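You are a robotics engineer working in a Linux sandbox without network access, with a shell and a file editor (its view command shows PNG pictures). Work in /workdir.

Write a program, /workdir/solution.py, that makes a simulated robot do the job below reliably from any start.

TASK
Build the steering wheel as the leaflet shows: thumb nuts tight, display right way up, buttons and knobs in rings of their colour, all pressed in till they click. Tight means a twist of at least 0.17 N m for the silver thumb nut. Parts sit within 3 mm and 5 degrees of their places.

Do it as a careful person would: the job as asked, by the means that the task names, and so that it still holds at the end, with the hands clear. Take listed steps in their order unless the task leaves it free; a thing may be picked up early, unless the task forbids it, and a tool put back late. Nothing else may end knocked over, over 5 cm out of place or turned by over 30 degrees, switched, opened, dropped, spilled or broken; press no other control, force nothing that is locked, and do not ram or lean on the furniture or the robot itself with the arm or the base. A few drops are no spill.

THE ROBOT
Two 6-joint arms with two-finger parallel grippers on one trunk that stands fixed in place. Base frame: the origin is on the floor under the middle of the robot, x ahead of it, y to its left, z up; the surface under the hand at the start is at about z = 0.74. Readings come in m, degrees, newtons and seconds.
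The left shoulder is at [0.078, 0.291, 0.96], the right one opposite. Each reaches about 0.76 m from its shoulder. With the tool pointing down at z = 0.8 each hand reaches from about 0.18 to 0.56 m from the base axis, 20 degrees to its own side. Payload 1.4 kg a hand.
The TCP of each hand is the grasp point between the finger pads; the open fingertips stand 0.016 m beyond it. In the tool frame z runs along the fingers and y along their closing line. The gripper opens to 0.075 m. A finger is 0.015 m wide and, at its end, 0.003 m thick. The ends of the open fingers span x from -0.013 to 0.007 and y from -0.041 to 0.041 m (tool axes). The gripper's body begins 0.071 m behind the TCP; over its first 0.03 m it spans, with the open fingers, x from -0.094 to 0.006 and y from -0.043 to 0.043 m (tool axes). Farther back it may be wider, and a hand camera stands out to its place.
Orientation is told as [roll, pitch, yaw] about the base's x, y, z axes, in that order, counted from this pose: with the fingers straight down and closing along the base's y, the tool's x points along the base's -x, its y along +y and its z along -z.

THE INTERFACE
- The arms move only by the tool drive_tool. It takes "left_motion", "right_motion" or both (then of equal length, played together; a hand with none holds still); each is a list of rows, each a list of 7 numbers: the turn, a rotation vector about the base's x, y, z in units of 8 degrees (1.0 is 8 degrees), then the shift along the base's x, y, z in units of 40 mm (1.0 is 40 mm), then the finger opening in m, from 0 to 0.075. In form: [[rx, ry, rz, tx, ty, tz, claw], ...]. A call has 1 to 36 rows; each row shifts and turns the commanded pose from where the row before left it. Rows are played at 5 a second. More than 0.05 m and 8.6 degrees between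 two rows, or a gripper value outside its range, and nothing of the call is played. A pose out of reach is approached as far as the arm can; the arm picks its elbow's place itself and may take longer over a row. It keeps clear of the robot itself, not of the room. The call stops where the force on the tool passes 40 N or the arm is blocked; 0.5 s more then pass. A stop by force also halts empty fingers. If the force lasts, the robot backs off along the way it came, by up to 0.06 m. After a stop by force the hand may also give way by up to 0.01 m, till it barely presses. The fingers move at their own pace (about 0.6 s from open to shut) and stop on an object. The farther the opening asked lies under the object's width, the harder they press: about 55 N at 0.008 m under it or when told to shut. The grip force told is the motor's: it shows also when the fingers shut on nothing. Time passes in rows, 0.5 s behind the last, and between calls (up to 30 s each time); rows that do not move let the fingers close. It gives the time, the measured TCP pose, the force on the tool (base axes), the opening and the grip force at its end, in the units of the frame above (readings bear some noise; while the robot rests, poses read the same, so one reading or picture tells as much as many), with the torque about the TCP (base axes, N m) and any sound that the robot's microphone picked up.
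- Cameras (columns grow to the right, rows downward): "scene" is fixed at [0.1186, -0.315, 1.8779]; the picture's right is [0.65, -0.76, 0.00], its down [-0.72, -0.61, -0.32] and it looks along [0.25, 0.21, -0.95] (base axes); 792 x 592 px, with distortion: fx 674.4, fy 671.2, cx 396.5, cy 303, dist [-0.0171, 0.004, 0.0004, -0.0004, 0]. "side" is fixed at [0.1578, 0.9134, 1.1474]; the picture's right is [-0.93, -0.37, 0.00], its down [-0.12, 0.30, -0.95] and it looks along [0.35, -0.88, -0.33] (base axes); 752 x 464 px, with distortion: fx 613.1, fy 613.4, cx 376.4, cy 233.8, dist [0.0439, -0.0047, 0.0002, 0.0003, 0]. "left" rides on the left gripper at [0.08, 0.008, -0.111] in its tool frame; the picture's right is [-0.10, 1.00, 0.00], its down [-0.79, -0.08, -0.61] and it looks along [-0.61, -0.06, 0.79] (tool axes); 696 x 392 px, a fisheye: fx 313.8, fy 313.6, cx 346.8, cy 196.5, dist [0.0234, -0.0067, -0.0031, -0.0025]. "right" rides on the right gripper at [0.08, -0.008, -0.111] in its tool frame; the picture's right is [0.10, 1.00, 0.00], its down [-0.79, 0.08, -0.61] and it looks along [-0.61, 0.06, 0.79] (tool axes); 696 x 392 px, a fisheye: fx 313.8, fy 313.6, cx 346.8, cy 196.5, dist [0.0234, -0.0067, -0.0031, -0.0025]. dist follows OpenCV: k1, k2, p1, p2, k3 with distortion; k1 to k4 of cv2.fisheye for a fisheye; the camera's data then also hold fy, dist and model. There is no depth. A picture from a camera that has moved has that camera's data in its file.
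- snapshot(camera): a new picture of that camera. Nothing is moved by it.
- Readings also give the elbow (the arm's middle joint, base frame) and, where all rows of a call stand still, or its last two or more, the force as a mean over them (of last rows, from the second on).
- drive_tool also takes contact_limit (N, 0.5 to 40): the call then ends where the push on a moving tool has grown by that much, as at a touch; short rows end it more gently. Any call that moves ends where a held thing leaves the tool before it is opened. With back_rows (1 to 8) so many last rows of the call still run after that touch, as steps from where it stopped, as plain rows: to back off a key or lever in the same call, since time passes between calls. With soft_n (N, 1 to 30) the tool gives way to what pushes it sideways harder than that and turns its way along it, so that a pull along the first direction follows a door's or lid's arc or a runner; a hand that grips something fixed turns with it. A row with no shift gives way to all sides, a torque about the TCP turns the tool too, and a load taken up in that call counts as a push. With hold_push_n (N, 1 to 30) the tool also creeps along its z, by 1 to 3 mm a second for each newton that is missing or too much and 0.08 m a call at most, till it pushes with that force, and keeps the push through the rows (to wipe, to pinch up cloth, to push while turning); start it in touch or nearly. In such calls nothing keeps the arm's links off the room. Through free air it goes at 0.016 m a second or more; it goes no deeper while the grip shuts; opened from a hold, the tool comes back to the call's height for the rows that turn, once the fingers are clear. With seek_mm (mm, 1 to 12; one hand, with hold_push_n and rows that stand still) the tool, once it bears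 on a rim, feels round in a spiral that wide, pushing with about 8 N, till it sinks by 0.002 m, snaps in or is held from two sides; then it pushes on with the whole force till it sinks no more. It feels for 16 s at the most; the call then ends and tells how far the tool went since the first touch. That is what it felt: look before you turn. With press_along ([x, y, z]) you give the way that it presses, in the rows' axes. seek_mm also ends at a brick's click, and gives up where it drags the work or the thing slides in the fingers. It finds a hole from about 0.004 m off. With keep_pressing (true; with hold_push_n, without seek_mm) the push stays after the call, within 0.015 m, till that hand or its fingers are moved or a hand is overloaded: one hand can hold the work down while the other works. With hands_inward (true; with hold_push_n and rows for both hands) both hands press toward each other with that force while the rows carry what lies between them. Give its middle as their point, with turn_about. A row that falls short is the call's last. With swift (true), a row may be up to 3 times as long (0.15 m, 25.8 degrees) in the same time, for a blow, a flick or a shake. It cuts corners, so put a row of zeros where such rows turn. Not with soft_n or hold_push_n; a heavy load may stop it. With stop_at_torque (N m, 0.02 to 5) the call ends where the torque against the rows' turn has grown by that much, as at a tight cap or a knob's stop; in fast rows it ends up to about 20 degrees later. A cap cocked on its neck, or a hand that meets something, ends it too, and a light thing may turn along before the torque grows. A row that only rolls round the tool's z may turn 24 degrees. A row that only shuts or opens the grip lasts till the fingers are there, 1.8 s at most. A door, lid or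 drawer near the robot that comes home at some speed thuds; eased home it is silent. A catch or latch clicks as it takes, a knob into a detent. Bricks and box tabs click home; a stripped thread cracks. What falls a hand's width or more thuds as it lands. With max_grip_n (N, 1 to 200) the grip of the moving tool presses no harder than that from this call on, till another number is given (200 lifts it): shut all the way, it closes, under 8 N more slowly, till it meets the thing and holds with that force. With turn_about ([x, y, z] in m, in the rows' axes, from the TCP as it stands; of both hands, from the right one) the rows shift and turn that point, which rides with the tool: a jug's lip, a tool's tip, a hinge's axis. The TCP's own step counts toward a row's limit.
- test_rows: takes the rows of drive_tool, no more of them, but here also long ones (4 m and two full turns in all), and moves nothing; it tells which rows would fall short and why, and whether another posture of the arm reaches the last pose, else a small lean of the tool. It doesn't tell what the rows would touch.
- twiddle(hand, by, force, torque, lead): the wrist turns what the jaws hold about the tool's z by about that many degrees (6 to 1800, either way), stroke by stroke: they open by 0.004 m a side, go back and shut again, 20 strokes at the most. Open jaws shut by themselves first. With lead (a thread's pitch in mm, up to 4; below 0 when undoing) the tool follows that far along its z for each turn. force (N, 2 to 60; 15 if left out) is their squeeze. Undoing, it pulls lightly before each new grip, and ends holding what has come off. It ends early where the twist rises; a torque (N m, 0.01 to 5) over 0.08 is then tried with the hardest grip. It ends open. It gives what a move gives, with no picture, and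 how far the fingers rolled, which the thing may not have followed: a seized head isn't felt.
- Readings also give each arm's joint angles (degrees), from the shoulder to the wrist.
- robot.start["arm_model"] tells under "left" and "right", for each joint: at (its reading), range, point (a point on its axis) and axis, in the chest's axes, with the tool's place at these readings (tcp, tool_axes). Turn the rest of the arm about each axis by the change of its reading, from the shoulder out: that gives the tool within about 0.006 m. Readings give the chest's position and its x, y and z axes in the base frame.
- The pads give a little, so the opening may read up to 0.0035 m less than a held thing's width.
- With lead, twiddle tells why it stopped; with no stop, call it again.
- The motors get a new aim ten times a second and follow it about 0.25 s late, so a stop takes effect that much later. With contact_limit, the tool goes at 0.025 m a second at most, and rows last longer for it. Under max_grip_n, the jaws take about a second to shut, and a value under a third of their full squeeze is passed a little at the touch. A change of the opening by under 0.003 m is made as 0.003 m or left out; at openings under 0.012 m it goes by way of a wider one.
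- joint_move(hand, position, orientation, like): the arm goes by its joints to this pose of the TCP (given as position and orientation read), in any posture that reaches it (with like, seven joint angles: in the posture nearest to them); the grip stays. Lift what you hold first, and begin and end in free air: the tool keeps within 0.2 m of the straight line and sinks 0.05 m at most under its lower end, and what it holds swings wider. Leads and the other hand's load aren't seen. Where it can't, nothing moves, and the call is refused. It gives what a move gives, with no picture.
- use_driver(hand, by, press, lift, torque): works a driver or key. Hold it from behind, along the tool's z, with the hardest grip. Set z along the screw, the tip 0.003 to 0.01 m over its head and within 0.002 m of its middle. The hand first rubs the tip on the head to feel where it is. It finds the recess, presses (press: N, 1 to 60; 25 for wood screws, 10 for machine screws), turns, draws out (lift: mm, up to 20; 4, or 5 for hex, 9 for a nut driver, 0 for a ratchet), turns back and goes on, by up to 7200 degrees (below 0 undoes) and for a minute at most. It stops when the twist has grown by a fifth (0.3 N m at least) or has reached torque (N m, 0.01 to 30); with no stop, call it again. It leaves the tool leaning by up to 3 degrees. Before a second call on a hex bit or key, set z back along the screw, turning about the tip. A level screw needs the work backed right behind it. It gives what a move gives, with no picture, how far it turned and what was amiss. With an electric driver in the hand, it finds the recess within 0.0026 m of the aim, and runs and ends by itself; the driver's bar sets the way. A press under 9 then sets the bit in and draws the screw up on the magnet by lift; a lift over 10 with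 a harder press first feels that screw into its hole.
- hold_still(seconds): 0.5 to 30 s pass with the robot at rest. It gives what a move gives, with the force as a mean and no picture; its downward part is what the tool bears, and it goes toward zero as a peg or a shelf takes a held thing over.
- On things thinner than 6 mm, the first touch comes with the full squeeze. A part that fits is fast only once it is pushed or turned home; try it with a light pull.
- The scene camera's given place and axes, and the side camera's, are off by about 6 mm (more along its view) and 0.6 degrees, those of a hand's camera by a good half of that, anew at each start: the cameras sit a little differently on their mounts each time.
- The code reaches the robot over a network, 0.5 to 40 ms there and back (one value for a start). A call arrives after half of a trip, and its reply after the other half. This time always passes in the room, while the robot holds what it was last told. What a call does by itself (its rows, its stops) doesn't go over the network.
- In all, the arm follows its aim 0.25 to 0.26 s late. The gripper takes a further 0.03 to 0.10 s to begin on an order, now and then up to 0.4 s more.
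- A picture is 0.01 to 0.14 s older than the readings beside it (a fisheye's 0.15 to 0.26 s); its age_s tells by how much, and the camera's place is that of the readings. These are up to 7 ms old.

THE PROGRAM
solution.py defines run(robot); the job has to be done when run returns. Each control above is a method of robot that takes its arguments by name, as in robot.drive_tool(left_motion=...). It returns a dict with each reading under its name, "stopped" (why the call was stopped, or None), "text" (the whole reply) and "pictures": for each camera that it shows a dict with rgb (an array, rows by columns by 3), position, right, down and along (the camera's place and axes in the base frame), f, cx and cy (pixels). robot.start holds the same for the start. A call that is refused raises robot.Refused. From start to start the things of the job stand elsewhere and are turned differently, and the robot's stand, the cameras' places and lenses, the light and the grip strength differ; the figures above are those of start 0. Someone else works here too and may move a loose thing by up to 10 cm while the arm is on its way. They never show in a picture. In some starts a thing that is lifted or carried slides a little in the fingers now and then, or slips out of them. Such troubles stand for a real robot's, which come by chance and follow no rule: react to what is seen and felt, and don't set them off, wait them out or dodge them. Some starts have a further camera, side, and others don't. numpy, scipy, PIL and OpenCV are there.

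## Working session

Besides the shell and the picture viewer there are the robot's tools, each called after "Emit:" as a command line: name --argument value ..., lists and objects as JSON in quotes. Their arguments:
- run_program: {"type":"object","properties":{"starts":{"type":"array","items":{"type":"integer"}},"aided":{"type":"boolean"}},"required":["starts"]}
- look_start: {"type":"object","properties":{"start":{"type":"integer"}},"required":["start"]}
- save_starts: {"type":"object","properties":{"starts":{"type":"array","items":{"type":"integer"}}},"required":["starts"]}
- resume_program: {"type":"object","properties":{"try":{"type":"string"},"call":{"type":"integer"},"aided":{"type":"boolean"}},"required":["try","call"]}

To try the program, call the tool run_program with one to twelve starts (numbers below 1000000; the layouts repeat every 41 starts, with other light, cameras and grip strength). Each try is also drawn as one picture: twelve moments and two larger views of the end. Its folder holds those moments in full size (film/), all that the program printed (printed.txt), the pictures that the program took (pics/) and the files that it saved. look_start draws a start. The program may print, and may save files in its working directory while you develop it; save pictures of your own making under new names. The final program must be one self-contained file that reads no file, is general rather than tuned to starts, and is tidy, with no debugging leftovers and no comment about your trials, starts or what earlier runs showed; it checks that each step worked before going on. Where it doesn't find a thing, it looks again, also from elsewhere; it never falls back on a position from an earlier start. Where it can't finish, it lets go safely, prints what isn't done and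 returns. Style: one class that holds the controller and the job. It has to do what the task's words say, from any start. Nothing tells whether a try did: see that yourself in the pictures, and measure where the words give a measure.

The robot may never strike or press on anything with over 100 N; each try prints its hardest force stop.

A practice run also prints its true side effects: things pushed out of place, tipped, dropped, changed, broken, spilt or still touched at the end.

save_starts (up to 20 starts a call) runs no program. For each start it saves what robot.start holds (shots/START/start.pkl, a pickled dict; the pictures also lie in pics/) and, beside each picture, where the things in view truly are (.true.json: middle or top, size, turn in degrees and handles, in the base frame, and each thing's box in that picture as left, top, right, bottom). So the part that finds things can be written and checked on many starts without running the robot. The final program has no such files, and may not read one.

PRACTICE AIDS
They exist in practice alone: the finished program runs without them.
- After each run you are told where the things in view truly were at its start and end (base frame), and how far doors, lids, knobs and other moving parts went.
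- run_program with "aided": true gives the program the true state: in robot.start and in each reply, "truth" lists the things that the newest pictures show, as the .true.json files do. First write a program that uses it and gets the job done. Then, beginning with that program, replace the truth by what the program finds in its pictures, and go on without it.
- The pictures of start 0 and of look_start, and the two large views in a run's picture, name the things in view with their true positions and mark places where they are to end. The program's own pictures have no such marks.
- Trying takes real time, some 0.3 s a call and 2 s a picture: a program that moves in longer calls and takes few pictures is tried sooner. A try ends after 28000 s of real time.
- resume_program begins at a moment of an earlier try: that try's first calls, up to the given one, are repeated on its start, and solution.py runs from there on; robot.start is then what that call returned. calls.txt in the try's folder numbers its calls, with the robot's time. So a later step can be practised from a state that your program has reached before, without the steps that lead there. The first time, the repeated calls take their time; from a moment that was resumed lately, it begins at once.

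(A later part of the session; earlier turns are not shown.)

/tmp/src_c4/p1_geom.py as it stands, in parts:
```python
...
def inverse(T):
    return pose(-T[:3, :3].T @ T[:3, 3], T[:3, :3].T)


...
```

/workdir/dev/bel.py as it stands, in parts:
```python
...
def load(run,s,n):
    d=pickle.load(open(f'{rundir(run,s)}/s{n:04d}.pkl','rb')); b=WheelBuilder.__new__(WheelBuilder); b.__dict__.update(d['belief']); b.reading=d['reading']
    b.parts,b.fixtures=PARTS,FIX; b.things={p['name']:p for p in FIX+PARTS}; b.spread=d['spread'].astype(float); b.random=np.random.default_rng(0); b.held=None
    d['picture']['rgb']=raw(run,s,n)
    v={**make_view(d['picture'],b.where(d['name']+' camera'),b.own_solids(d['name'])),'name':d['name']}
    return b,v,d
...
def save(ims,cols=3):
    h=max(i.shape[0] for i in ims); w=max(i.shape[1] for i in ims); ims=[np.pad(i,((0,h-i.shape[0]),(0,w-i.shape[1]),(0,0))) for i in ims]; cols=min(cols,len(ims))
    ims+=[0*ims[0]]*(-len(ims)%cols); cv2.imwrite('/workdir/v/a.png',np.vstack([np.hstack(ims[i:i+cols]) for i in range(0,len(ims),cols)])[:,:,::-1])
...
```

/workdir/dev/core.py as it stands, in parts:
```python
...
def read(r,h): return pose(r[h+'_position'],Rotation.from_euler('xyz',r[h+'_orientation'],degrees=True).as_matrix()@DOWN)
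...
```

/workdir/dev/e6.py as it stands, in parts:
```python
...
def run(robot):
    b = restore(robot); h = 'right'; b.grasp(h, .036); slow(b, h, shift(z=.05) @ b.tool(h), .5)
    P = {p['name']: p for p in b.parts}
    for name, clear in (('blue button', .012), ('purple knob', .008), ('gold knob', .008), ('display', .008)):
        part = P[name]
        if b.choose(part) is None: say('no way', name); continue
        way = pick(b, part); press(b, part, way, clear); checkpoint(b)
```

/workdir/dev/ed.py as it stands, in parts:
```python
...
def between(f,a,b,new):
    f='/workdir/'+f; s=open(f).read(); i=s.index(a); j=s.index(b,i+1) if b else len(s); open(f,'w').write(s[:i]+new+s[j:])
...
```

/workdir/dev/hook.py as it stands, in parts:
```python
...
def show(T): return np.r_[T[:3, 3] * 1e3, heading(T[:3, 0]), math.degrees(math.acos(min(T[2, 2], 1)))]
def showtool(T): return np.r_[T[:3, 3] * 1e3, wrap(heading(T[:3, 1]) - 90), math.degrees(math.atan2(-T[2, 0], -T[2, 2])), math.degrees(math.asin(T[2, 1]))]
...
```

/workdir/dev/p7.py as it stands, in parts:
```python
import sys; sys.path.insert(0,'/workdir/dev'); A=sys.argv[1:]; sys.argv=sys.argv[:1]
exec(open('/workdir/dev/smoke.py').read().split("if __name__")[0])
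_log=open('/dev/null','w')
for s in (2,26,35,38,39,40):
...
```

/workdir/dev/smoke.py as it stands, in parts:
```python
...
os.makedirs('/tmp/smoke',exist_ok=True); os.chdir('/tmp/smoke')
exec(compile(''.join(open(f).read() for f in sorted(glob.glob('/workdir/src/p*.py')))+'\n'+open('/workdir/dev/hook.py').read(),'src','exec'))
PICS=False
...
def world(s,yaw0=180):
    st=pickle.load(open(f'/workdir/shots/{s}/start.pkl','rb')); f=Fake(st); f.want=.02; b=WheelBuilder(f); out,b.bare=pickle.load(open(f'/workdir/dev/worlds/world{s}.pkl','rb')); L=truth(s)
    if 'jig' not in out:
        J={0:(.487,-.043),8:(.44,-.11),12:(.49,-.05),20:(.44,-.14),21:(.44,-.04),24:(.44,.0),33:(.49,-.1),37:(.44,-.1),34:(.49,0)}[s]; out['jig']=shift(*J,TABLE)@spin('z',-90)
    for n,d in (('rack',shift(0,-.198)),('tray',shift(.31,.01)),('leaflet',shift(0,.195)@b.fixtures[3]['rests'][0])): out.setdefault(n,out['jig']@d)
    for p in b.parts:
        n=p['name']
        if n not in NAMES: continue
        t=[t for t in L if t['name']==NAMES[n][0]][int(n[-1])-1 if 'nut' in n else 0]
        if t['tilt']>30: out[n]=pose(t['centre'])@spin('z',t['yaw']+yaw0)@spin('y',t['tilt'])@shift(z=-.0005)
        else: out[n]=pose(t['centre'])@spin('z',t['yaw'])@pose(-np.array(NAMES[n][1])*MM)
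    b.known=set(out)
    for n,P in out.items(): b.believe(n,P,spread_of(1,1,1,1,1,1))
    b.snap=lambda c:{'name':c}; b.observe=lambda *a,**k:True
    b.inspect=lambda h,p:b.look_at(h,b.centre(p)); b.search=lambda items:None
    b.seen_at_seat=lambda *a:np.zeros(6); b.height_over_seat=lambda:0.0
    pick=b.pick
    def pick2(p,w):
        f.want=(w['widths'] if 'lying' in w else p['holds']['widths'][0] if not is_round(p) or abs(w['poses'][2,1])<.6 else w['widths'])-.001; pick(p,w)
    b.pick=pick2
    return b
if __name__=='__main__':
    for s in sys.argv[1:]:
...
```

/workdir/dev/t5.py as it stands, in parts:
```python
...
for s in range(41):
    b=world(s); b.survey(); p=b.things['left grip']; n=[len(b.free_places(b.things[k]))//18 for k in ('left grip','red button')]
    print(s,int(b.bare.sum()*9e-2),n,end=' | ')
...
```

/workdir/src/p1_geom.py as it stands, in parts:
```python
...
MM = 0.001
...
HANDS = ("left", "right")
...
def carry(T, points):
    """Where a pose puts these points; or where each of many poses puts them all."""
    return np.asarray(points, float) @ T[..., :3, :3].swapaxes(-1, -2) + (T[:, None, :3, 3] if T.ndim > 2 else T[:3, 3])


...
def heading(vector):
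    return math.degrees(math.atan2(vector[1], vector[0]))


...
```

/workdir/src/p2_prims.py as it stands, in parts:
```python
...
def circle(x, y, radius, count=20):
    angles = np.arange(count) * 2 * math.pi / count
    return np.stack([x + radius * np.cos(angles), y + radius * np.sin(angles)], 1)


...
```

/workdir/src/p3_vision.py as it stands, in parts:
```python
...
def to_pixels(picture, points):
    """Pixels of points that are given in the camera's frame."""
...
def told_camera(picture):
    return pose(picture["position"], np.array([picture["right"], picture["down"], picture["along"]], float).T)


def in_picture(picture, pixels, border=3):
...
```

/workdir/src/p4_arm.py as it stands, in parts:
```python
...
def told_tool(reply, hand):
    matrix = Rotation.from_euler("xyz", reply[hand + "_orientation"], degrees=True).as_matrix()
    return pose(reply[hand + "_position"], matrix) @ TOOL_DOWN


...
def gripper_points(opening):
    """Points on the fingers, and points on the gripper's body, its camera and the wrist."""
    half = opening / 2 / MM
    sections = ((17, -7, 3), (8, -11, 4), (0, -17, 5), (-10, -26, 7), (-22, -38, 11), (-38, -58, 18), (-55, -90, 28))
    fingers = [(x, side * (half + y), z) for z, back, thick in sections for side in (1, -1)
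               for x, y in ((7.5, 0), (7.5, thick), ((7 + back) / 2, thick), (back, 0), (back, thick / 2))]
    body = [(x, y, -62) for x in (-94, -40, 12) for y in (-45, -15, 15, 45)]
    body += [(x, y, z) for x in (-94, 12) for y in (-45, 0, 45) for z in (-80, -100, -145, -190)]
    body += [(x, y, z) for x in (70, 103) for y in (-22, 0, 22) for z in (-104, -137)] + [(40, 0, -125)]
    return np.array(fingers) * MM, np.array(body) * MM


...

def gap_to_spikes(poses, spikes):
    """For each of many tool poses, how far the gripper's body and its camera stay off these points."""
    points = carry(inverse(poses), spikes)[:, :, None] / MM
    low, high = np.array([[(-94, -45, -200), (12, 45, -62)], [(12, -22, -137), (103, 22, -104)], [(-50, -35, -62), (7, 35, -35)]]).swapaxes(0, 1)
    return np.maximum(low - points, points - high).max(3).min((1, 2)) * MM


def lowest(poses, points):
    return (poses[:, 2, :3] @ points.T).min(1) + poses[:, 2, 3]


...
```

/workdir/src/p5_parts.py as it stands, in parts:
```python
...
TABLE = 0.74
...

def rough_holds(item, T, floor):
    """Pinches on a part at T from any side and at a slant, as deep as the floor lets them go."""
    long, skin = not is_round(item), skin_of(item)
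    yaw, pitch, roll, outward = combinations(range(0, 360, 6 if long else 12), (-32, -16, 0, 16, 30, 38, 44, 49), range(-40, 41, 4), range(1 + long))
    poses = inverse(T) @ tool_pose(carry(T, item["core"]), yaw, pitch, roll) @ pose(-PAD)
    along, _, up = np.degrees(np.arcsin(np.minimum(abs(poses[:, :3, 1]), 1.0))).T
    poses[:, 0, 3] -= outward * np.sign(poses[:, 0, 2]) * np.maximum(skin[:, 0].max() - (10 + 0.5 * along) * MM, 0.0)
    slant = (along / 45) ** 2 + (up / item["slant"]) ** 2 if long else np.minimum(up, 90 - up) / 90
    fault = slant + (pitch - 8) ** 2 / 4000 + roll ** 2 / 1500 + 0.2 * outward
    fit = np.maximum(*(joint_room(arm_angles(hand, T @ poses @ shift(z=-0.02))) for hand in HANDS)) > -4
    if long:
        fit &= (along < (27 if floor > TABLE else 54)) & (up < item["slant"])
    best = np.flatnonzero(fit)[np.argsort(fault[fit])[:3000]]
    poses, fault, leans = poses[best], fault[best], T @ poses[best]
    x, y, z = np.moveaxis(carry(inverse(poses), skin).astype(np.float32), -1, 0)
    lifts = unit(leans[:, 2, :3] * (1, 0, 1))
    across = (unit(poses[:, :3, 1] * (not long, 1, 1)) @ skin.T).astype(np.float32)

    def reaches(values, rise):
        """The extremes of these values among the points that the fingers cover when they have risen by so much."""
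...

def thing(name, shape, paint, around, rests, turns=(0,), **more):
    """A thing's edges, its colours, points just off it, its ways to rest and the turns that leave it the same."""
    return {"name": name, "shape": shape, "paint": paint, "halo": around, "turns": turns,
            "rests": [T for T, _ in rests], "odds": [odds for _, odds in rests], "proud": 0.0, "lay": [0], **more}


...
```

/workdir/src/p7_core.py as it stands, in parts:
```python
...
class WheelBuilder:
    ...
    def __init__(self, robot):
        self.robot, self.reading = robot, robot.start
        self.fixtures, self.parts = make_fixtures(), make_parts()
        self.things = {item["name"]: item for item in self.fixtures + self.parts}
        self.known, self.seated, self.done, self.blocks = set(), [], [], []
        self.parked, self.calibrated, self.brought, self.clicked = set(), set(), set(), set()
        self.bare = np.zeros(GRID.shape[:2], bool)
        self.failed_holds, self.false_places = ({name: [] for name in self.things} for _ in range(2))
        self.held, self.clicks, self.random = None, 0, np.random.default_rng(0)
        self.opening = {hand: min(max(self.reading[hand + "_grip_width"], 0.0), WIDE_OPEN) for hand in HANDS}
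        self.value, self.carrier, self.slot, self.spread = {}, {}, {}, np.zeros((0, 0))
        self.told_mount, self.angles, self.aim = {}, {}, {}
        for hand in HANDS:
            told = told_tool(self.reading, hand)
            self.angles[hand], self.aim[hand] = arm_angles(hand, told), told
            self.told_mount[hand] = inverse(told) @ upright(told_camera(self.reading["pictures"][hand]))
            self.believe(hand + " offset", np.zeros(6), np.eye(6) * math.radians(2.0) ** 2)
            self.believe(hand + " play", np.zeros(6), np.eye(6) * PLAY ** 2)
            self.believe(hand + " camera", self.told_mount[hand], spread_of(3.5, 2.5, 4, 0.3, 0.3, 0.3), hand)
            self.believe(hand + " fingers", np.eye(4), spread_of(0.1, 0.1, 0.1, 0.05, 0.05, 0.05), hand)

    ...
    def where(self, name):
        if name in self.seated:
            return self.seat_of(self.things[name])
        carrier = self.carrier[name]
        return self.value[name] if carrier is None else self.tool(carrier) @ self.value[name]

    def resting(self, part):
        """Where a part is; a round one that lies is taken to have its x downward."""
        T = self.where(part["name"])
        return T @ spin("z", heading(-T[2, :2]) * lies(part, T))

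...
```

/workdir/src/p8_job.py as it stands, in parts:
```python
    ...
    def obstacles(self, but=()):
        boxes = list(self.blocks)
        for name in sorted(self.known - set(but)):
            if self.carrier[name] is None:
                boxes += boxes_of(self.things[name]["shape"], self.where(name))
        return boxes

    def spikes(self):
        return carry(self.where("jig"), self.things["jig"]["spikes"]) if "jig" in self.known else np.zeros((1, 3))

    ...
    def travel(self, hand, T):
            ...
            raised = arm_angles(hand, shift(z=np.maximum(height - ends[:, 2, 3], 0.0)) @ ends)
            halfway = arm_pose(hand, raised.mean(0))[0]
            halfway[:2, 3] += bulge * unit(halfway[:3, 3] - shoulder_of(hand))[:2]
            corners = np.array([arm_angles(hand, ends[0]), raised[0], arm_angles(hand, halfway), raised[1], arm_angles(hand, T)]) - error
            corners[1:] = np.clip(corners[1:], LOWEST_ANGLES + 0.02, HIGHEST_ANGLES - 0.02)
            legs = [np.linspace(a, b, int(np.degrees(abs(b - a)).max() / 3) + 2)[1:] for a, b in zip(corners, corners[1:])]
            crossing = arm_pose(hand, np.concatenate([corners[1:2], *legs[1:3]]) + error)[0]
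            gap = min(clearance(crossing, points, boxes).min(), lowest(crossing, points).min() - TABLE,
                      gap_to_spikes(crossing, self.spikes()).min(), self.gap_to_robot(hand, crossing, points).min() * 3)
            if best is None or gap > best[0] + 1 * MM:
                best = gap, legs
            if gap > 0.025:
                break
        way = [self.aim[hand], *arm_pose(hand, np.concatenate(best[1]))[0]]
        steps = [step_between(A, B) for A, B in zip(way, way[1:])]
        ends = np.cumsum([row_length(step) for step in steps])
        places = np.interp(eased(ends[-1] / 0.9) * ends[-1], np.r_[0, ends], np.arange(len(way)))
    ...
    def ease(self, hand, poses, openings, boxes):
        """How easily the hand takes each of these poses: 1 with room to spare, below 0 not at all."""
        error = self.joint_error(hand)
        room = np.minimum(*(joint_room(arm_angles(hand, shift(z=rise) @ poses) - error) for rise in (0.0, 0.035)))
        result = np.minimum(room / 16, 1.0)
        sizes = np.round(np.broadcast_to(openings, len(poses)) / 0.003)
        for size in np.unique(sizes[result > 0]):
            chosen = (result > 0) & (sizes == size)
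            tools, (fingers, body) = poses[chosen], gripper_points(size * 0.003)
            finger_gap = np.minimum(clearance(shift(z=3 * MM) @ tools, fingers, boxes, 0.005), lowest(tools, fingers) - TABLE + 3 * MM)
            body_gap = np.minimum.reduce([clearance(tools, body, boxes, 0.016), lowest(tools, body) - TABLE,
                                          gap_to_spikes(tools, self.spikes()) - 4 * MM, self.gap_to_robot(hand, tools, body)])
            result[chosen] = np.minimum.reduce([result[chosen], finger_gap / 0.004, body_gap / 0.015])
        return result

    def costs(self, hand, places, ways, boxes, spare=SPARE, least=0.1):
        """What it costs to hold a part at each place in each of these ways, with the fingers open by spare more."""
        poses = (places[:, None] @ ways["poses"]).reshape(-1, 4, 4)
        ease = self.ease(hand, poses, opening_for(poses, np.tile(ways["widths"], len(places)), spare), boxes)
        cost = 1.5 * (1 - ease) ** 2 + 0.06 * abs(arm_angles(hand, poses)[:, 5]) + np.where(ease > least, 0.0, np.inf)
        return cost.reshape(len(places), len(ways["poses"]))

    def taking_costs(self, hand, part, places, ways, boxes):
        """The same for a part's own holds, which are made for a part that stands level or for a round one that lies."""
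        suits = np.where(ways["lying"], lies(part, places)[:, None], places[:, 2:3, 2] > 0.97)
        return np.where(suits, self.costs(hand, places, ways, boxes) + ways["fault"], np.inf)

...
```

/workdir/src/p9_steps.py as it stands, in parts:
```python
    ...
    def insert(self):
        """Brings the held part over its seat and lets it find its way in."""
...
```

```bash
cd /workdir && cat > dev/p8.py <<'E'
import sys; sys.path.insert(0,'/workdir/dev'); A=sys.argv[1:]; sys.argv=sys.argv[:1]
exec(open('/workdir/dev/smoke.py').read().split("if __name__")[0])
_log=open('/dev/null','w')
for s in (38,39):
    b=world(s); p=b.things['spacer']; T=b.resting(p); print(s,show(T).round(),'jig',show(b.where('jig')).round(),'in jig',(inverse(b.where('jig'))@T)[:3,3].round(3))
    sp=b.spikes; b.spikes=lambda:np.zeros((1,3)); print([b.taking_costs(h,p,T[None],p['holds'],b.obstacles(['spacer'])).min() for h in HANDS], [b.taking_costs(h,p,T[None],p['holds'],[]).min() for h in HANDS])
for s in (26,38,39,40):
    b=world(s); p=b.things['display']; T=b.resting(p)
    for fl in (.752,):
        TABLE0=TABLE; import builtins
        src=open('/workdir/src/p5_parts.py').read(); i=src.index('def rough_holds'); exec(src[i:src.index('def thing(')].replace('27 if','40 if'))
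        W=rough_holds(p,T,fl); c=b.costs('right',T[None],W,b.obstacles(['display']))[0]+W['fault']
        for k in np.argsort(c)[:3]:
            print(s,len(c),'%.2f'%c[k],showtool(T@W['poses'][k]).round(),'along %.0f up %.0f'%tuple(np.degrees(np.arcsin(W['poses'][k][[0,2],1]))),'w%.0f'%(W['widths'][k]*1e3))
b=world(24)
for n in ('blue button','green button','red button','rack','jig'): print(n,show(inverse(b.where('jig'))@b.resting(b.things[n])).round(), (b.resting(b.things[n])[:3,2]).round(2))
E
python dev/p8.py
```

```text
38 [ 674. -127.  740.   36.    0.] jig [ 589. -139.  740.  -91.    0.] in jig [-0.   0.1 -0. ]
[np.float64(inf), np.float64(0.7282288070303706)] [np.float64(inf), np.float64(0.40481162901557766)]
39 [707. -97. 740. 174.   0.] jig [589. -49. 740. -90.   0.] in jig [ 0.   0.1 -0. ]
[np.float64(inf), np.float64(1.6700567076509323)] [np.float64(inf), np.float64(0.7026713322431837)]
26 29 1.38 [ 693. -311.  771.  -48.   49.    4.] along -34 up 4 w67
26 29 1.39 [ 692. -312.  774.  -54.   44.    8.] along -28 up 8 w58
26 29 1.51 [ 691. -312.  773.  -54.   49.    8.] along -28 up 8 w58
38 22 1.34 [ 679. -503.  771.  -60.   49.    4.] along -33 up 4 w65
38 22 1.48 [ 677. -504.  773.  -66.   49.    8.] along -27 up 8 w57
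38 22 1.55 [ 679. -492.  771.  -60.   49.    4.] along -33 up 4 w64
39 70 1.37 [ 692. -358.  775.  -42.   38.    8.] along -31 up 8 w60
39 70 1.42 [ 688. -342.  774.  -48.   38.    8.] along -25 up 8 w55
39 70 1.46 [ 692. -357.  774.  -42.   44.    8.] along -31 up 8 w60
40 14 1.64 [ 699. -420.  773.  -60.   49.    8.] along -29 up 8 w58
40 14 1.70 [ 698. -421.  774.  -54.   49.    8.] along -35 up 8 w64
40 14 1.79 [ 700. -409.  771.  -54.   49.    4.] along -35 up 4 w66
blue button [  91. -206.    9.  115.   90.] [0.9 0.4 0. ]
green button [  -2. -214.    9. -104.   90.] [-1.   0.2  0. ]
red button [ 153. -206.    9.  102.   73.] [0.9 0.2 0.3]
rack [   0. -198.    0.    0.    0.] [0. 0. 1.]
jig [0. 0. 0. 0. 0.] [0. 0. 1.]
```

```bash
cd /workdir/dev && cat > g8.py <<'E'
from bel import *
ims=[]
for s in range(0,41):
    st=pickle.load(open(f'/workdir/shots/{s}/start.pkl','rb'))
    if 'side' not in st['pictures']: continue
    p=st['pictures']['side']; C=told_camera(p)
    for h in HANDS:
        T=told_tool(st,h); P=np.concatenate(gripper_points(.075)); px=to_pixels(p,carry(inverse(C),carry(T,P)))
        if not in_picture(p,px).mean()>.95: continue
        d=np.linalg.norm(C[:3,3]-T[:3,3]); look=(inverse(T)@C)[:3,3]
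        if d>.8: continue
        k=3; im=cv2.resize((255*(p['rgb']/255.)**.5).astype(np.uint8),None,fx=k,fy=k,interpolation=cv2.INTER_CUBIC)
        for q in px: cv2.circle(im,tuple(((q+.5)*k).astype(int)),2,(0,255,0),-1)
        c=(px.min(0)+px.max(0))/2*k; w=int(np.ptp(px,axis=0).max()*k*1.35); im=cv2.resize(cv2.getRectSubPix(im,(w,w),tuple(map(float,c))),(500,500),interpolation=cv2.INTER_AREA); cv2.putText(im,f'{s} {heading(look):.0f}',(4,14),0,.5,(255,255,0)); ims.append((heading(look),im))
ims.sort(key=lambda x:x[0]); print([round(a) for a,_ in ims]); save([ims[i][1] for i in np.linspace(0,len(ims)-1,3).astype(int)],3)
E
python g8.py
```

```text
[-67, 83, 87, 90]
```

View /workdir/v/a.png

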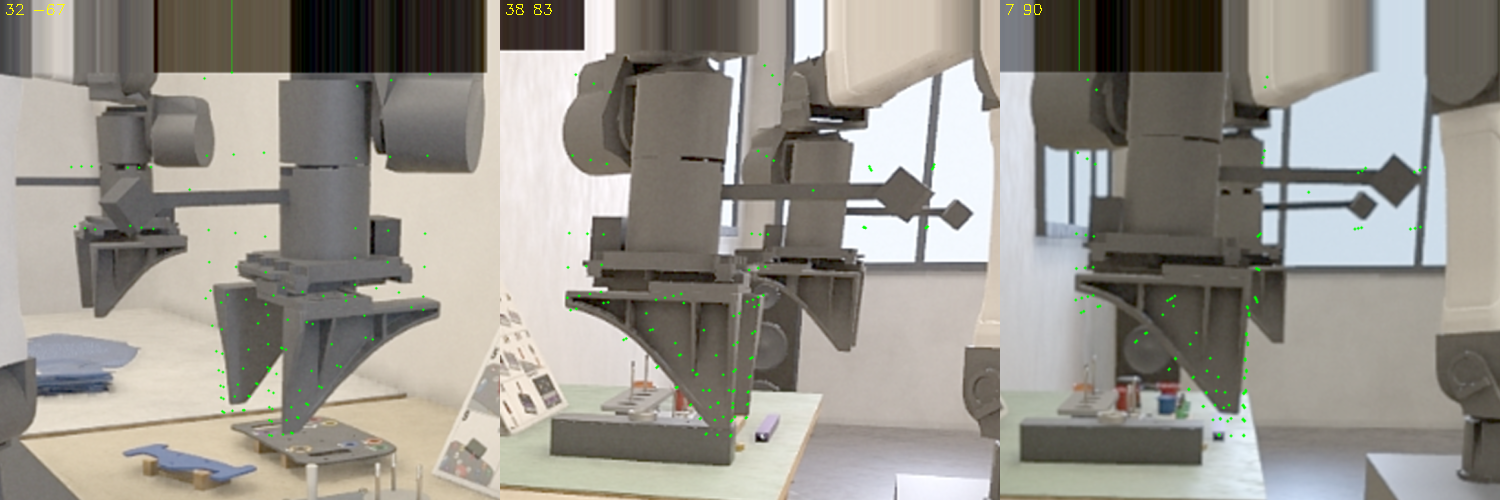

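```bash
cd /workdir && cat > /tmp/e2.py <<'E'
import sys; sys.path.insert(0,'dev'); from ed import *
between(P4,'    body = [(x, y, -62)','    return np.array(fingers)','''    body = [(x, y, z) for x in (-94, -40, 12) for y in (-45, -15, 15, 45) for z in (-62, -88)] + [(-94, 0, -105), (-115, 0, -165)]
    body += [(x, y, z) for x, y in circle(-44, 0, 32, 8) for z in (-115, -155, -200)]
    body += [(x, y, z) for x in (70, 103) for y in (-22, 0, 22) for z in (-104, -137)] + [(15, 0, -120), (45, 0, -120)]
''')
between(P4,'def gap_to_spikes','def lowest','''def gap_to_spikes(poses, opening, spikes):
    """For each of many tool poses, how far the fingers' roots, the gripper's body and its camera stay off these points."""
    points, roots = carry(inverse(poses), spikes)[:, :, None] / MM, opening / 2 / MM + 18
    low, high = np.array([[(-60, -roots, -62), (5, roots, -42)], [(-94, -45, -88), (12, 45, -62)], [(-74, -30, -200), (-14, 30, -88)],
                          [(-14, -10, -128), (70, 10, -112)], [(70, -22, -137), (103, 22, -104)]]).swapaxes(0, 1)
    return np.maximum(low - points, points - high).max(3).min((1, 2)) * MM


''')
sub(P8,'gap_to_spikes(crossing, self.spikes()).min(), self.gap_to_robot','gap_to_spikes(crossing, self.opening[hand], self.spikes()).min(),\n                      self.gap_to_robot')
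sub(P8,'gap_to_spikes(tools, self.spikes()) - 4 * MM','gap_to_spikes(tools, size * 0.003, self.spikes()) - 3 * MM')
sub(P5,'(27 if floor > TABLE else 54)','(31 if floor > TABLE else 54)')
E
python /tmp/e2.py && python dev/p6.py | awk 'NF>1' | sed 's/[a-z]* button[^;]*inf\/0\.[0-9];\?//g' | awk 'NF>1'
```

```text
2 left grip R662 a28 t0 inf/0.5; right grip R697 a70 t0 inf/1.6
3  left grip R498 a8 t0 inf/1.6
4  right grip R651 a53 t0 inf/0.5
5 white button R287 a80 t90 inf/2.3; 
7 left grip R626 a60 t0 inf/0.4; right grip R582 a79 t0 inf/0.7
9 display R697 a30 t0 1.3/1.2; left grip R746 a86 t0 inf/inf; right grip R851 a29 t0 inf/inf
10 left grip R615 a79 t0 inf/0.5
11  gold knob R711 a86 t0 inf/2.3; left grip R681 a66 t0 inf/1.4
12 right grip R493 a13 t0 inf/1.6
13 clamp plate R731 a74 t0 inf/inf; left grip R721 a41 t0 inf/1.5
14  display R652 a49 t0 inf/0.6
15 left grip R639 a82 t0 inf/0.9
16  left grip R696 a49 t0 inf/2.1; right grip R699 a78 t0 inf/1.8
18 right grip R614 a73 t0 inf/0.4
19 left grip R653 a67 t0 inf/1.1
21  left grip R606 a80 t0 inf/0.4
23 display R587 a78 t0 inf/0.5
24 blue button R271 a25 t90 inf/inf;  green button R341 a47 t90 inf/inf; right grip UNKNOWN
26 display* R637 a81 t0 inf/1.4; left grip R691 a20 t0 inf/0.6
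27 display R684 a65 t0 inf/1.6
29 display R650 a67 t0 0.9/1.0; right grip UNKNOWN
30 display R656 a35 t0 0.6/0.6
31 left grip R616 a85 t0 inf/0.6
32 left grip R693 a89 t0 inf/1.9
35 display* R646 a57 t0 0.7/0.9; left grip R676 a1 t0 inf/0.8
37   green button R355 a43 t90 inf/2.2
38  display* R656 a74 t0 inf/1.5; left grip R726 a40 t0 inf/1.4
39 spacer R678 a23 t0 2.0/inf; display* R641 a68 t0 1.4/1.4
40 display* R656 a78 t0 inf/1.6; left grip R658 a55 t0 inf/0.7; right grip R697 a35 t0 inf/1.6
```

```bash
cd /workdir && wc -l src/*.py && cat src/p1_geom.py src/p2_prims.py src/p3_vision.py
```

```text
    77 src/p1_geom.py
    87 src/p2_prims.py
   178 src/p3_vision.py
   147 src/p4_arm.py
   363 src/p5_parts.py
   139 src/p6_find.py
   353 src/p7_core.py
   258 src/p8_job.py
   372 src/p9_steps.py
  1974 total
"""Builds the steering wheel of the leaflet with two soft arms and their hand cameras."""
import itertools
import math

import cv2
import numpy as np
from numpy.linalg import inv as inverse
from scipy.spatial import ConvexHull
from scipy.spatial.transform import Rotation

MM = 0.001
UP = np.array([0.0, 0.0, 1.0])
HANDS = ("left", "right")


# ---------------------------------------------------------------- poses

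def turn(vector):
    """The rotation matrix of a rotation vector in radians."""
    return cv2.Rodrigues(np.asarray(vector, float).reshape(3, 1))[0]


def turn_of(matrix):
    return Rotation.from_matrix(matrix[:3, :3]).as_rotvec()


def pose(position=(0, 0, 0), matrix=None):
    """A pose, or one for each of many positions."""
    result = np.tile(np.eye(4), np.shape(position)[:-1] + (1, 1))
    result[..., :3, 3] = position
    if matrix is not None:
        result[..., :3, :3] = matrix
    return result


def shift(x=0.0, y=0.0, z=0.0):
    return pose(np.stack(np.broadcast_arrays(x, y, z), -1))


def spin(axis, degrees):
    """A pose that only turns, about the axis "x", "y" or "z"; or one for each of many angles."""
    (i, j), angles = {"x": (1, 2), "y": (2, 0), "z": (0, 1)}[axis], np.radians(degrees)
    T = np.tile(np.eye(4), angles.shape + (1, 1))
    T[..., i, i], T[..., i, j], T[..., j, i], T[..., j, j] = np.cos(angles), -np.sin(angles), np.sin(angles), np.cos(angles)
    return T


def carry(T, points):
    """Where a pose puts these points; or where each of many poses puts them all."""
    return np.asarray(points, float) @ T[..., :3, :3].swapaxes(-1, -2) + (T[:, None, :3, 3] if T.ndim > 2 else T[:3, 3])


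def nudge(T, step):
    """The pose T shifted by step[:3] and turned about its own origin by step[3:]."""
    return pose(T[:3, 3] + step[:3], turn(step[3:]) @ T[:3, :3])


def step_between(A, B):
    """The step that nudges A to B."""
    return np.r_[B[:3, 3] - A[:3, 3], turn_of(B[:3, :3] @ A[:3, :3].T)]


def heading(vector):
    return math.degrees(math.atan2(vector[1], vector[0]))


def wrap(degrees, period=360.0):
    return (degrees + period / 2) % period - period / 2


def combinations(*ranges):
    """All combinations of these values, as one array for each range."""
    return np.array(list(itertools.product(*ranges)), float).T


def unit(v):
    return v / (np.linalg.norm(v, axis=-1, keepdims=True) + 1e-12)


# ---------------------------------------------------------------- shapes (given in mm)

def circle(x, y, radius, count=20):
    angles = np.arange(count) * 2 * math.pi / count
    return np.stack([x + radius * np.cos(angles), y + radius * np.sin(angles)], 1)


def rounded(corners, radius, count=16):
    """The outline around circles at these corners, anticlockwise."""
    points = np.concatenate([circle(x, y, radius, count) for x, y in corners])
    return points[ConvexHull(points).vertices]


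def rectangle(x0, x1, y0, y1):
    return np.array([(x0, y0), (x1, y0), (x1, y1), (x0, y1)], float)


def mirrored(right_half):
    half = np.array(right_half, float)
    return np.concatenate([half, half[::-1] * (-1, 1)])


def at_height(outline, z):
    return np.column_stack([outline, np.full(len(outline), z)])


def mark(outline, z, contrast, spacing=0.012):
    """A level edge that shows all round. Contrast weighs the logarithms of red, green and blue:
    the sum is about 1 or more higher inside the outline than outside."""
    return {"kind": "mark", "points": at_height(outline, z) * MM, "contrast": contrast, "spacing": spacing}


def wall(outline, z0, z1, contrast, spacing=0.02):
    """The silhouette of a flat piece of any outline."""
    return {**mark(outline, z1, contrast, spacing), "kind": "wall", "depth": (z1 - z0) * MM}


def solid(points, contrast=None, spacing=0.012):
    """A convex body: it hides what is behind it, and with a contrast its silhouette is an edge."""
    points = np.asarray(points, float) * MM
    planes = np.unique(ConvexHull(points).equations.round(9), axis=0)
    return {"kind": "solid", "points": points, "planes": planes, "contrast": contrast, "spacing": spacing}


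def prism(outline, z0, z1, contrast=None, spacing=0.012):
    return solid(np.concatenate([at_height(outline, z0), at_height(outline, z1)]), contrast, spacing)


def moved_planes(T, planes):
    normals = planes[:, :3] @ T[:3, :3].T
    return np.column_stack([normals, planes[:, 3] - normals @ T[:3, 3]])


def moved_shape(T, shape):
    return [{**feature, "points": carry(T, feature["points"]),
             **({"planes": moved_planes(T, feature["planes"])} if "planes" in feature else {})} for feature in shape]


def screens_of(shape, T):
    return [moved_planes(T, feature["planes"]) for feature in shape if feature["kind"] == "solid"]


def halo(outline, z, gap):
    """Points all round an outline, a gap outside it; several gaps take turns."""
    points, directions = along_loop(at_height(outline, z), cv2.arcLength(outline.astype(np.float32), True) / 60)
    return (points + np.resize(gap, (len(points), 1)) * np.cross(directions, UP)) * MM


def patch(outline, z, colour, weight=1.0, inset=2.0, without=()):
    """Points that show a colour: they fill a level outline, but for the outlines to do without."""
    def depth(polygon, point):
        return cv2.pointPolygonTest(polygon.astype(np.float32), point, True)

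    step = math.sqrt(cv2.contourArea(outline.astype(np.float32)) / 50)
    xs, ys = (np.arange(low + (high - low) % step / 2, high, step) for low, high in zip(outline.min(0), outline.max(0)))
    points = [(x, y) for x, y in [*itertools.product(xs, ys), *halo(outline, z, -inset)[::2, :2] / MM]
              if depth(outline, (x, y)) > 0.9 * inset and all(depth(gap, (x, y)) < -inset for gap in without)]
    return at_height(np.array(points), z) * MM, colour, weight


def ball(radius, z):
    """Points spread evenly over a sphere."""
    heights, angles = np.linspace(-0.97, 0.97, 40), 2.4 * np.arange(40)
    rings = np.sqrt(1 - heights ** 2)
    return (radius * np.stack([rings * np.cos(angles), rings * np.sin(angles), heights], 1) + z * UP) * MM


# ---------------------------------------------------------------- pictures

def to_pixels(picture, points):
    """Pixels of points that are given in the camera's frame."""
    x, y, z = np.moveaxis(np.asarray(points, float), -1, 0)
    k = picture.get("dist", np.zeros(5))
    if picture.get("model") == "fisheye":
        radius = np.hypot(x, y) + 1e-12
        angle = np.minimum(np.arctan2(radius, z), 1.45)
        a2 = angle * angle
        scale = angle * (1 + a2 * (k[0] + a2 * (k[1] + a2 * (k[2] + a2 * k[3])))) / radius
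        u, v = x * scale, y * scale
    else:
        a, b = x / np.maximum(z, 1e-3), y / np.maximum(z, 1e-3)
        r2 = np.minimum(a * a + b * b, 2.0)
        scale = 1 + r2 * (k[0] + r2 * (k[1] + r2 * k[4]))
        u = a * scale + 2 * k[2] * a * b + k[3] * (r2 + 2 * a * a)
        v = b * scale + k[2] * (r2 + 2 * b * b) + 2 * k[3] * a * b
    return np.stack([picture["f"] * u + picture["cx"], picture.get("fy", picture["f"]) * v + picture["cy"]], -1)


def told_camera(picture):
    return pose(picture["position"], np.array([picture["right"], picture["down"], picture["along"]], float).T)


def in_picture(picture, pixels, border=3):
    rows, columns = picture["rgb"].shape[:2]
    u, v = pixels[..., 0], pixels[..., 1]
    inside = (u > border) & (v > border) & (u < columns - 1 - border) & (v < rows - 1 - border)
    if picture.get("model") == "fisheye":
        inside &= np.hypot(u - picture["cx"], v - picture["cy"]) < 0.485 * columns - border
    return inside


def sample(image, pixels):
    flat = pixels.reshape(pixels.shape[0], -1, 2).astype(np.float32)
    values = cv2.remap(image, flat[..., 0], flat[..., 1], cv2.INTER_LINEAR, borderMode=cv2.BORDER_REPLICATE)
    return values.reshape(pixels.shape[:-1] + image.shape[2:])


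def along_loop(loop, spacing):
    """Evenly spaced points on a closed polygon, and their directions."""
    edges = np.roll(loop, -1, axis=0) - loop
    lengths = np.linalg.norm(edges, axis=1)
    ends = np.cumsum(lengths)
    count = max(int(ends[-1] / spacing), 8)
    run = (np.arange(count) + 0.5) * ends[-1] / count
    which = np.searchsorted(ends, run)
    directions = edges[which] / lengths[which, None]
    return loop[which] + directions * (run - ends[which] + lengths[which])[:, None], directions


def hidden(eye, points, planes, margin):
    """Which points lie behind the convex solid with these planes, grown by margin."""
    room = margin - planes[:, :3] @ eye - planes[:, 3]
    slope = (points - eye) @ planes[:, :3].T
    with np.errstate(divide="ignore", invalid="ignore"):
        crossing = room / slope
    enter = np.where(slope < 0, crossing, 0.0).max(1)
    leave = np.where(slope >= 0, crossing, np.inf).min(1)
    distance = np.linalg.norm(points - eye, axis=1)
    return (enter < leave) & (enter < 1 - 2.5 * max(margin, 0) / distance)


def visible_edges(shape, eye):
    """Points on the edges of a shape that an eye (in its frame) sees: place, direction and contrast."""
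    found = []
    for feature in shape:
        kind, corners = feature["kind"], feature["points"]
        if feature["contrast"] is None:
            continue
        spacing = np.linalg.norm(corners.mean(0) - eye) * feature["spacing"]
        if kind == "solid":
            look = unit(corners.mean(0) - eye)
            across = unit(np.cross(look, np.eye(3)[np.argmin(abs(look))]))
            rays = corners - eye
            flat = np.stack([rays @ across, rays @ np.cross(across, look)], 1) / np.maximum(rays @ look, 1e-3)[:, None]
            points, directions = along_loop(corners[ConvexHull(flat).vertices], spacing)
        else:
            points, directions = along_loop(corners, spacing)
            if np.cross(corners, np.roll(corners, -1, axis=0)).sum(0) @ (eye - corners.mean(0)) < 0:
                continue
            if kind == "wall":
                facing = np.einsum("ij,ij->i", np.cross(directions, UP), eye - points) > 0
                points = points - np.outer(facing * feature["depth"], UP)
        keep = np.ones(len(points), bool)
        for other in shape:
            if other["kind"] == "solid" and other is not feature:
                keep &= ~hidden(eye, points, other["planes"], -0.4 * MM)
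        found.append((points[keep], directions[keep], np.broadcast_to(feature["contrast"], (keep.sum(), 2, 3))))
    if not found:
        return np.zeros((0, 3)), np.zeros((0, 3)), np.zeros((0, 2, 3))
    return tuple(np.concatenate(column) for column in zip(*found))


def edge_table(view, shape, T, screens, reach):
    """Searches across each visible edge of a shape at pose T for steps of the expected contrast.

    Gives how each edge point moves across its edge with the pose and with a swelling of all outlines
    (pixels), and the offsets and weights of the steps that were found.
    """
    picture, to_camera = view["picture"], inverse(view["camera"])
    eye = view["camera"][:3, 3]
    points, directions, contrast = visible_edges(shape, carry(inverse(T), eye))
    points, directions = carry(T, points), directions @ T[:3, :3].T
    pixels = to_pixels(picture, carry(to_camera, points))
    keep = in_picture(picture, pixels, 4)
    for planes in screens:
        keep &= ~hidden(eye, points, planes, 1.2 * MM)
    points, directions, contrast, pixels = points[keep], directions[keep], contrast[keep], pixels[keep]
    if len(points) < 6:
        return None
    rate = np.stack([to_pixels(picture, carry(to_camera, points + 1e-5 * axis)) - pixels for axis in np.eye(3)], 2) / 1e-5
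    tangent = unit(np.einsum("ijk,ik->ij", rate, directions))
    outward = np.stack([-tangent[:, 1], tangent[:, 0]], 1)
    push = np.einsum("ij,ijk->ik", outward, rate)
    jacobian = np.column_stack([push, np.cross(points - T[:3, 3], push), np.ones(len(points))])
    run = np.arange(-reach - 2, reach + 3)
    spots = pixels[:, None] + run[None, :, None] * outward[:, None]
    colours = sum(sample(view["image"], spots + side * tangent[:, None]) for side in (-1.2, 0, 1.2)) / 3
    steepness = np.linalg.norm(colours[:, 2:] - colours[:, :-2], axis=2)
    before, here, after = steepness[:, :-2], steepness[:, 1:-1], steepness[:, 2:]
    peak = (here > before) & (here >= after) & in_picture(picture, spots[:, 2:-2], 2)
    offsets = run[2:-2] + np.clip(0.5 * (before - after) / np.minimum(before - 2 * here + after, -1e-9), -0.5, 0.5)
    logs = np.log(colours + 0.04)
    strength = np.einsum("ijk,ilk->ijl", logs[:, :-4] - logs[:, 4:], contrast).max(2)
    weights = peak * np.clip(1.4 * strength - 0.4, 0, 1)
    return {"jacobian": jacobian, "offsets": offsets, "weights": weights, "points": points,
            "pixels": pixels, "outward": outward, "keep": keep}


def settle_edges(table, prior, lag, widths):
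    """The pose step that lays the edges on their likeliest steps, in ever narrower windows."""
    jacobian, step = table["jacobian"], np.zeros(7)
    swelling = np.diag([0, 0, 0, 0, 0, 0, 1.0])
    for width in widths:
        misses = table["offsets"] - (jacobian @ step)[:, None]
        belief = table["weights"] * np.exp(-0.5 * (misses / width) ** 2)
        total = belief.sum(1)
        trust = total / (total + 0.15)
        aims = (belief * table["offsets"]).sum(1) / (total + 1e-9)
        weight = trust / max(width, 1.0) ** 2
        information = jacobian.T @ (jacobian * weight[:, None]) + swelling
        step = np.linalg.solve(information + np.pad(prior, (0, 1)), jacobian.T @ (weight * aims) + np.r_[prior @ lag, 0])
    information = information[:6, :6] - np.outer(information[:6, 6], information[6, :6]) / information[6, 6]
    return step[:6], information, trust


def fit_shape(view, shape, T, spread, screens=(), reach=8, start=None):
    """Fits a shape to a picture; T is where it is expected, and spread the covariance of that.

    Gives the pose, what the picture tells of it, and the share of the edge points that were found.
    """
    prior = inverse(spread)
    fitted = T if start is None else start
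    for span in (reach, max(reach // 2, 3), 3):
        table = edge_table(view, shape, fitted, screens, span)
        if table is None:
            return {"pose": T, "information": np.zeros((6, 6)), "share": 0.0, "count": 0}
        widths = np.geomspace(max(span / 2.5, 0.8), 0.8, 6)
        step, information, trust = settle_edges(table, prior, step_between(fitted, T), widths)
        fitted = nudge(fitted, step)
    return {"pose": fitted, "information": information, "share": float(trust.mean() / 0.85), "count": len(trust)}


def make_view(picture, camera, solids=()):
    """A picture with its camera's pose, and a mask of the pixels that these solids leave open."""
    image = np.asarray(picture["rgb"], np.float32) / 255
    mask = in_picture(picture, np.stack(np.indices(image.shape[:2])[::-1], -1)).astype(np.float32)
    for body in solids:
        corners = carry(inverse(camera), body["points"])
        points = np.linspace(corners[:, None], corners[None], 6).reshape(-1, 3)
        if (points[:, 2] > 0.02).any():
            pixels = to_pixels(picture, points[points[:, 2] > 0.02])
            cv2.fillConvexPoly(mask, cv2.convexHull(np.clip(pixels, -5000, 5000).round().astype(np.int32)), 0)
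    return {"picture": picture, "camera": camera, "open": mask, "image": cv2.GaussianBlur(image, (0, 0), 0.6)}
```

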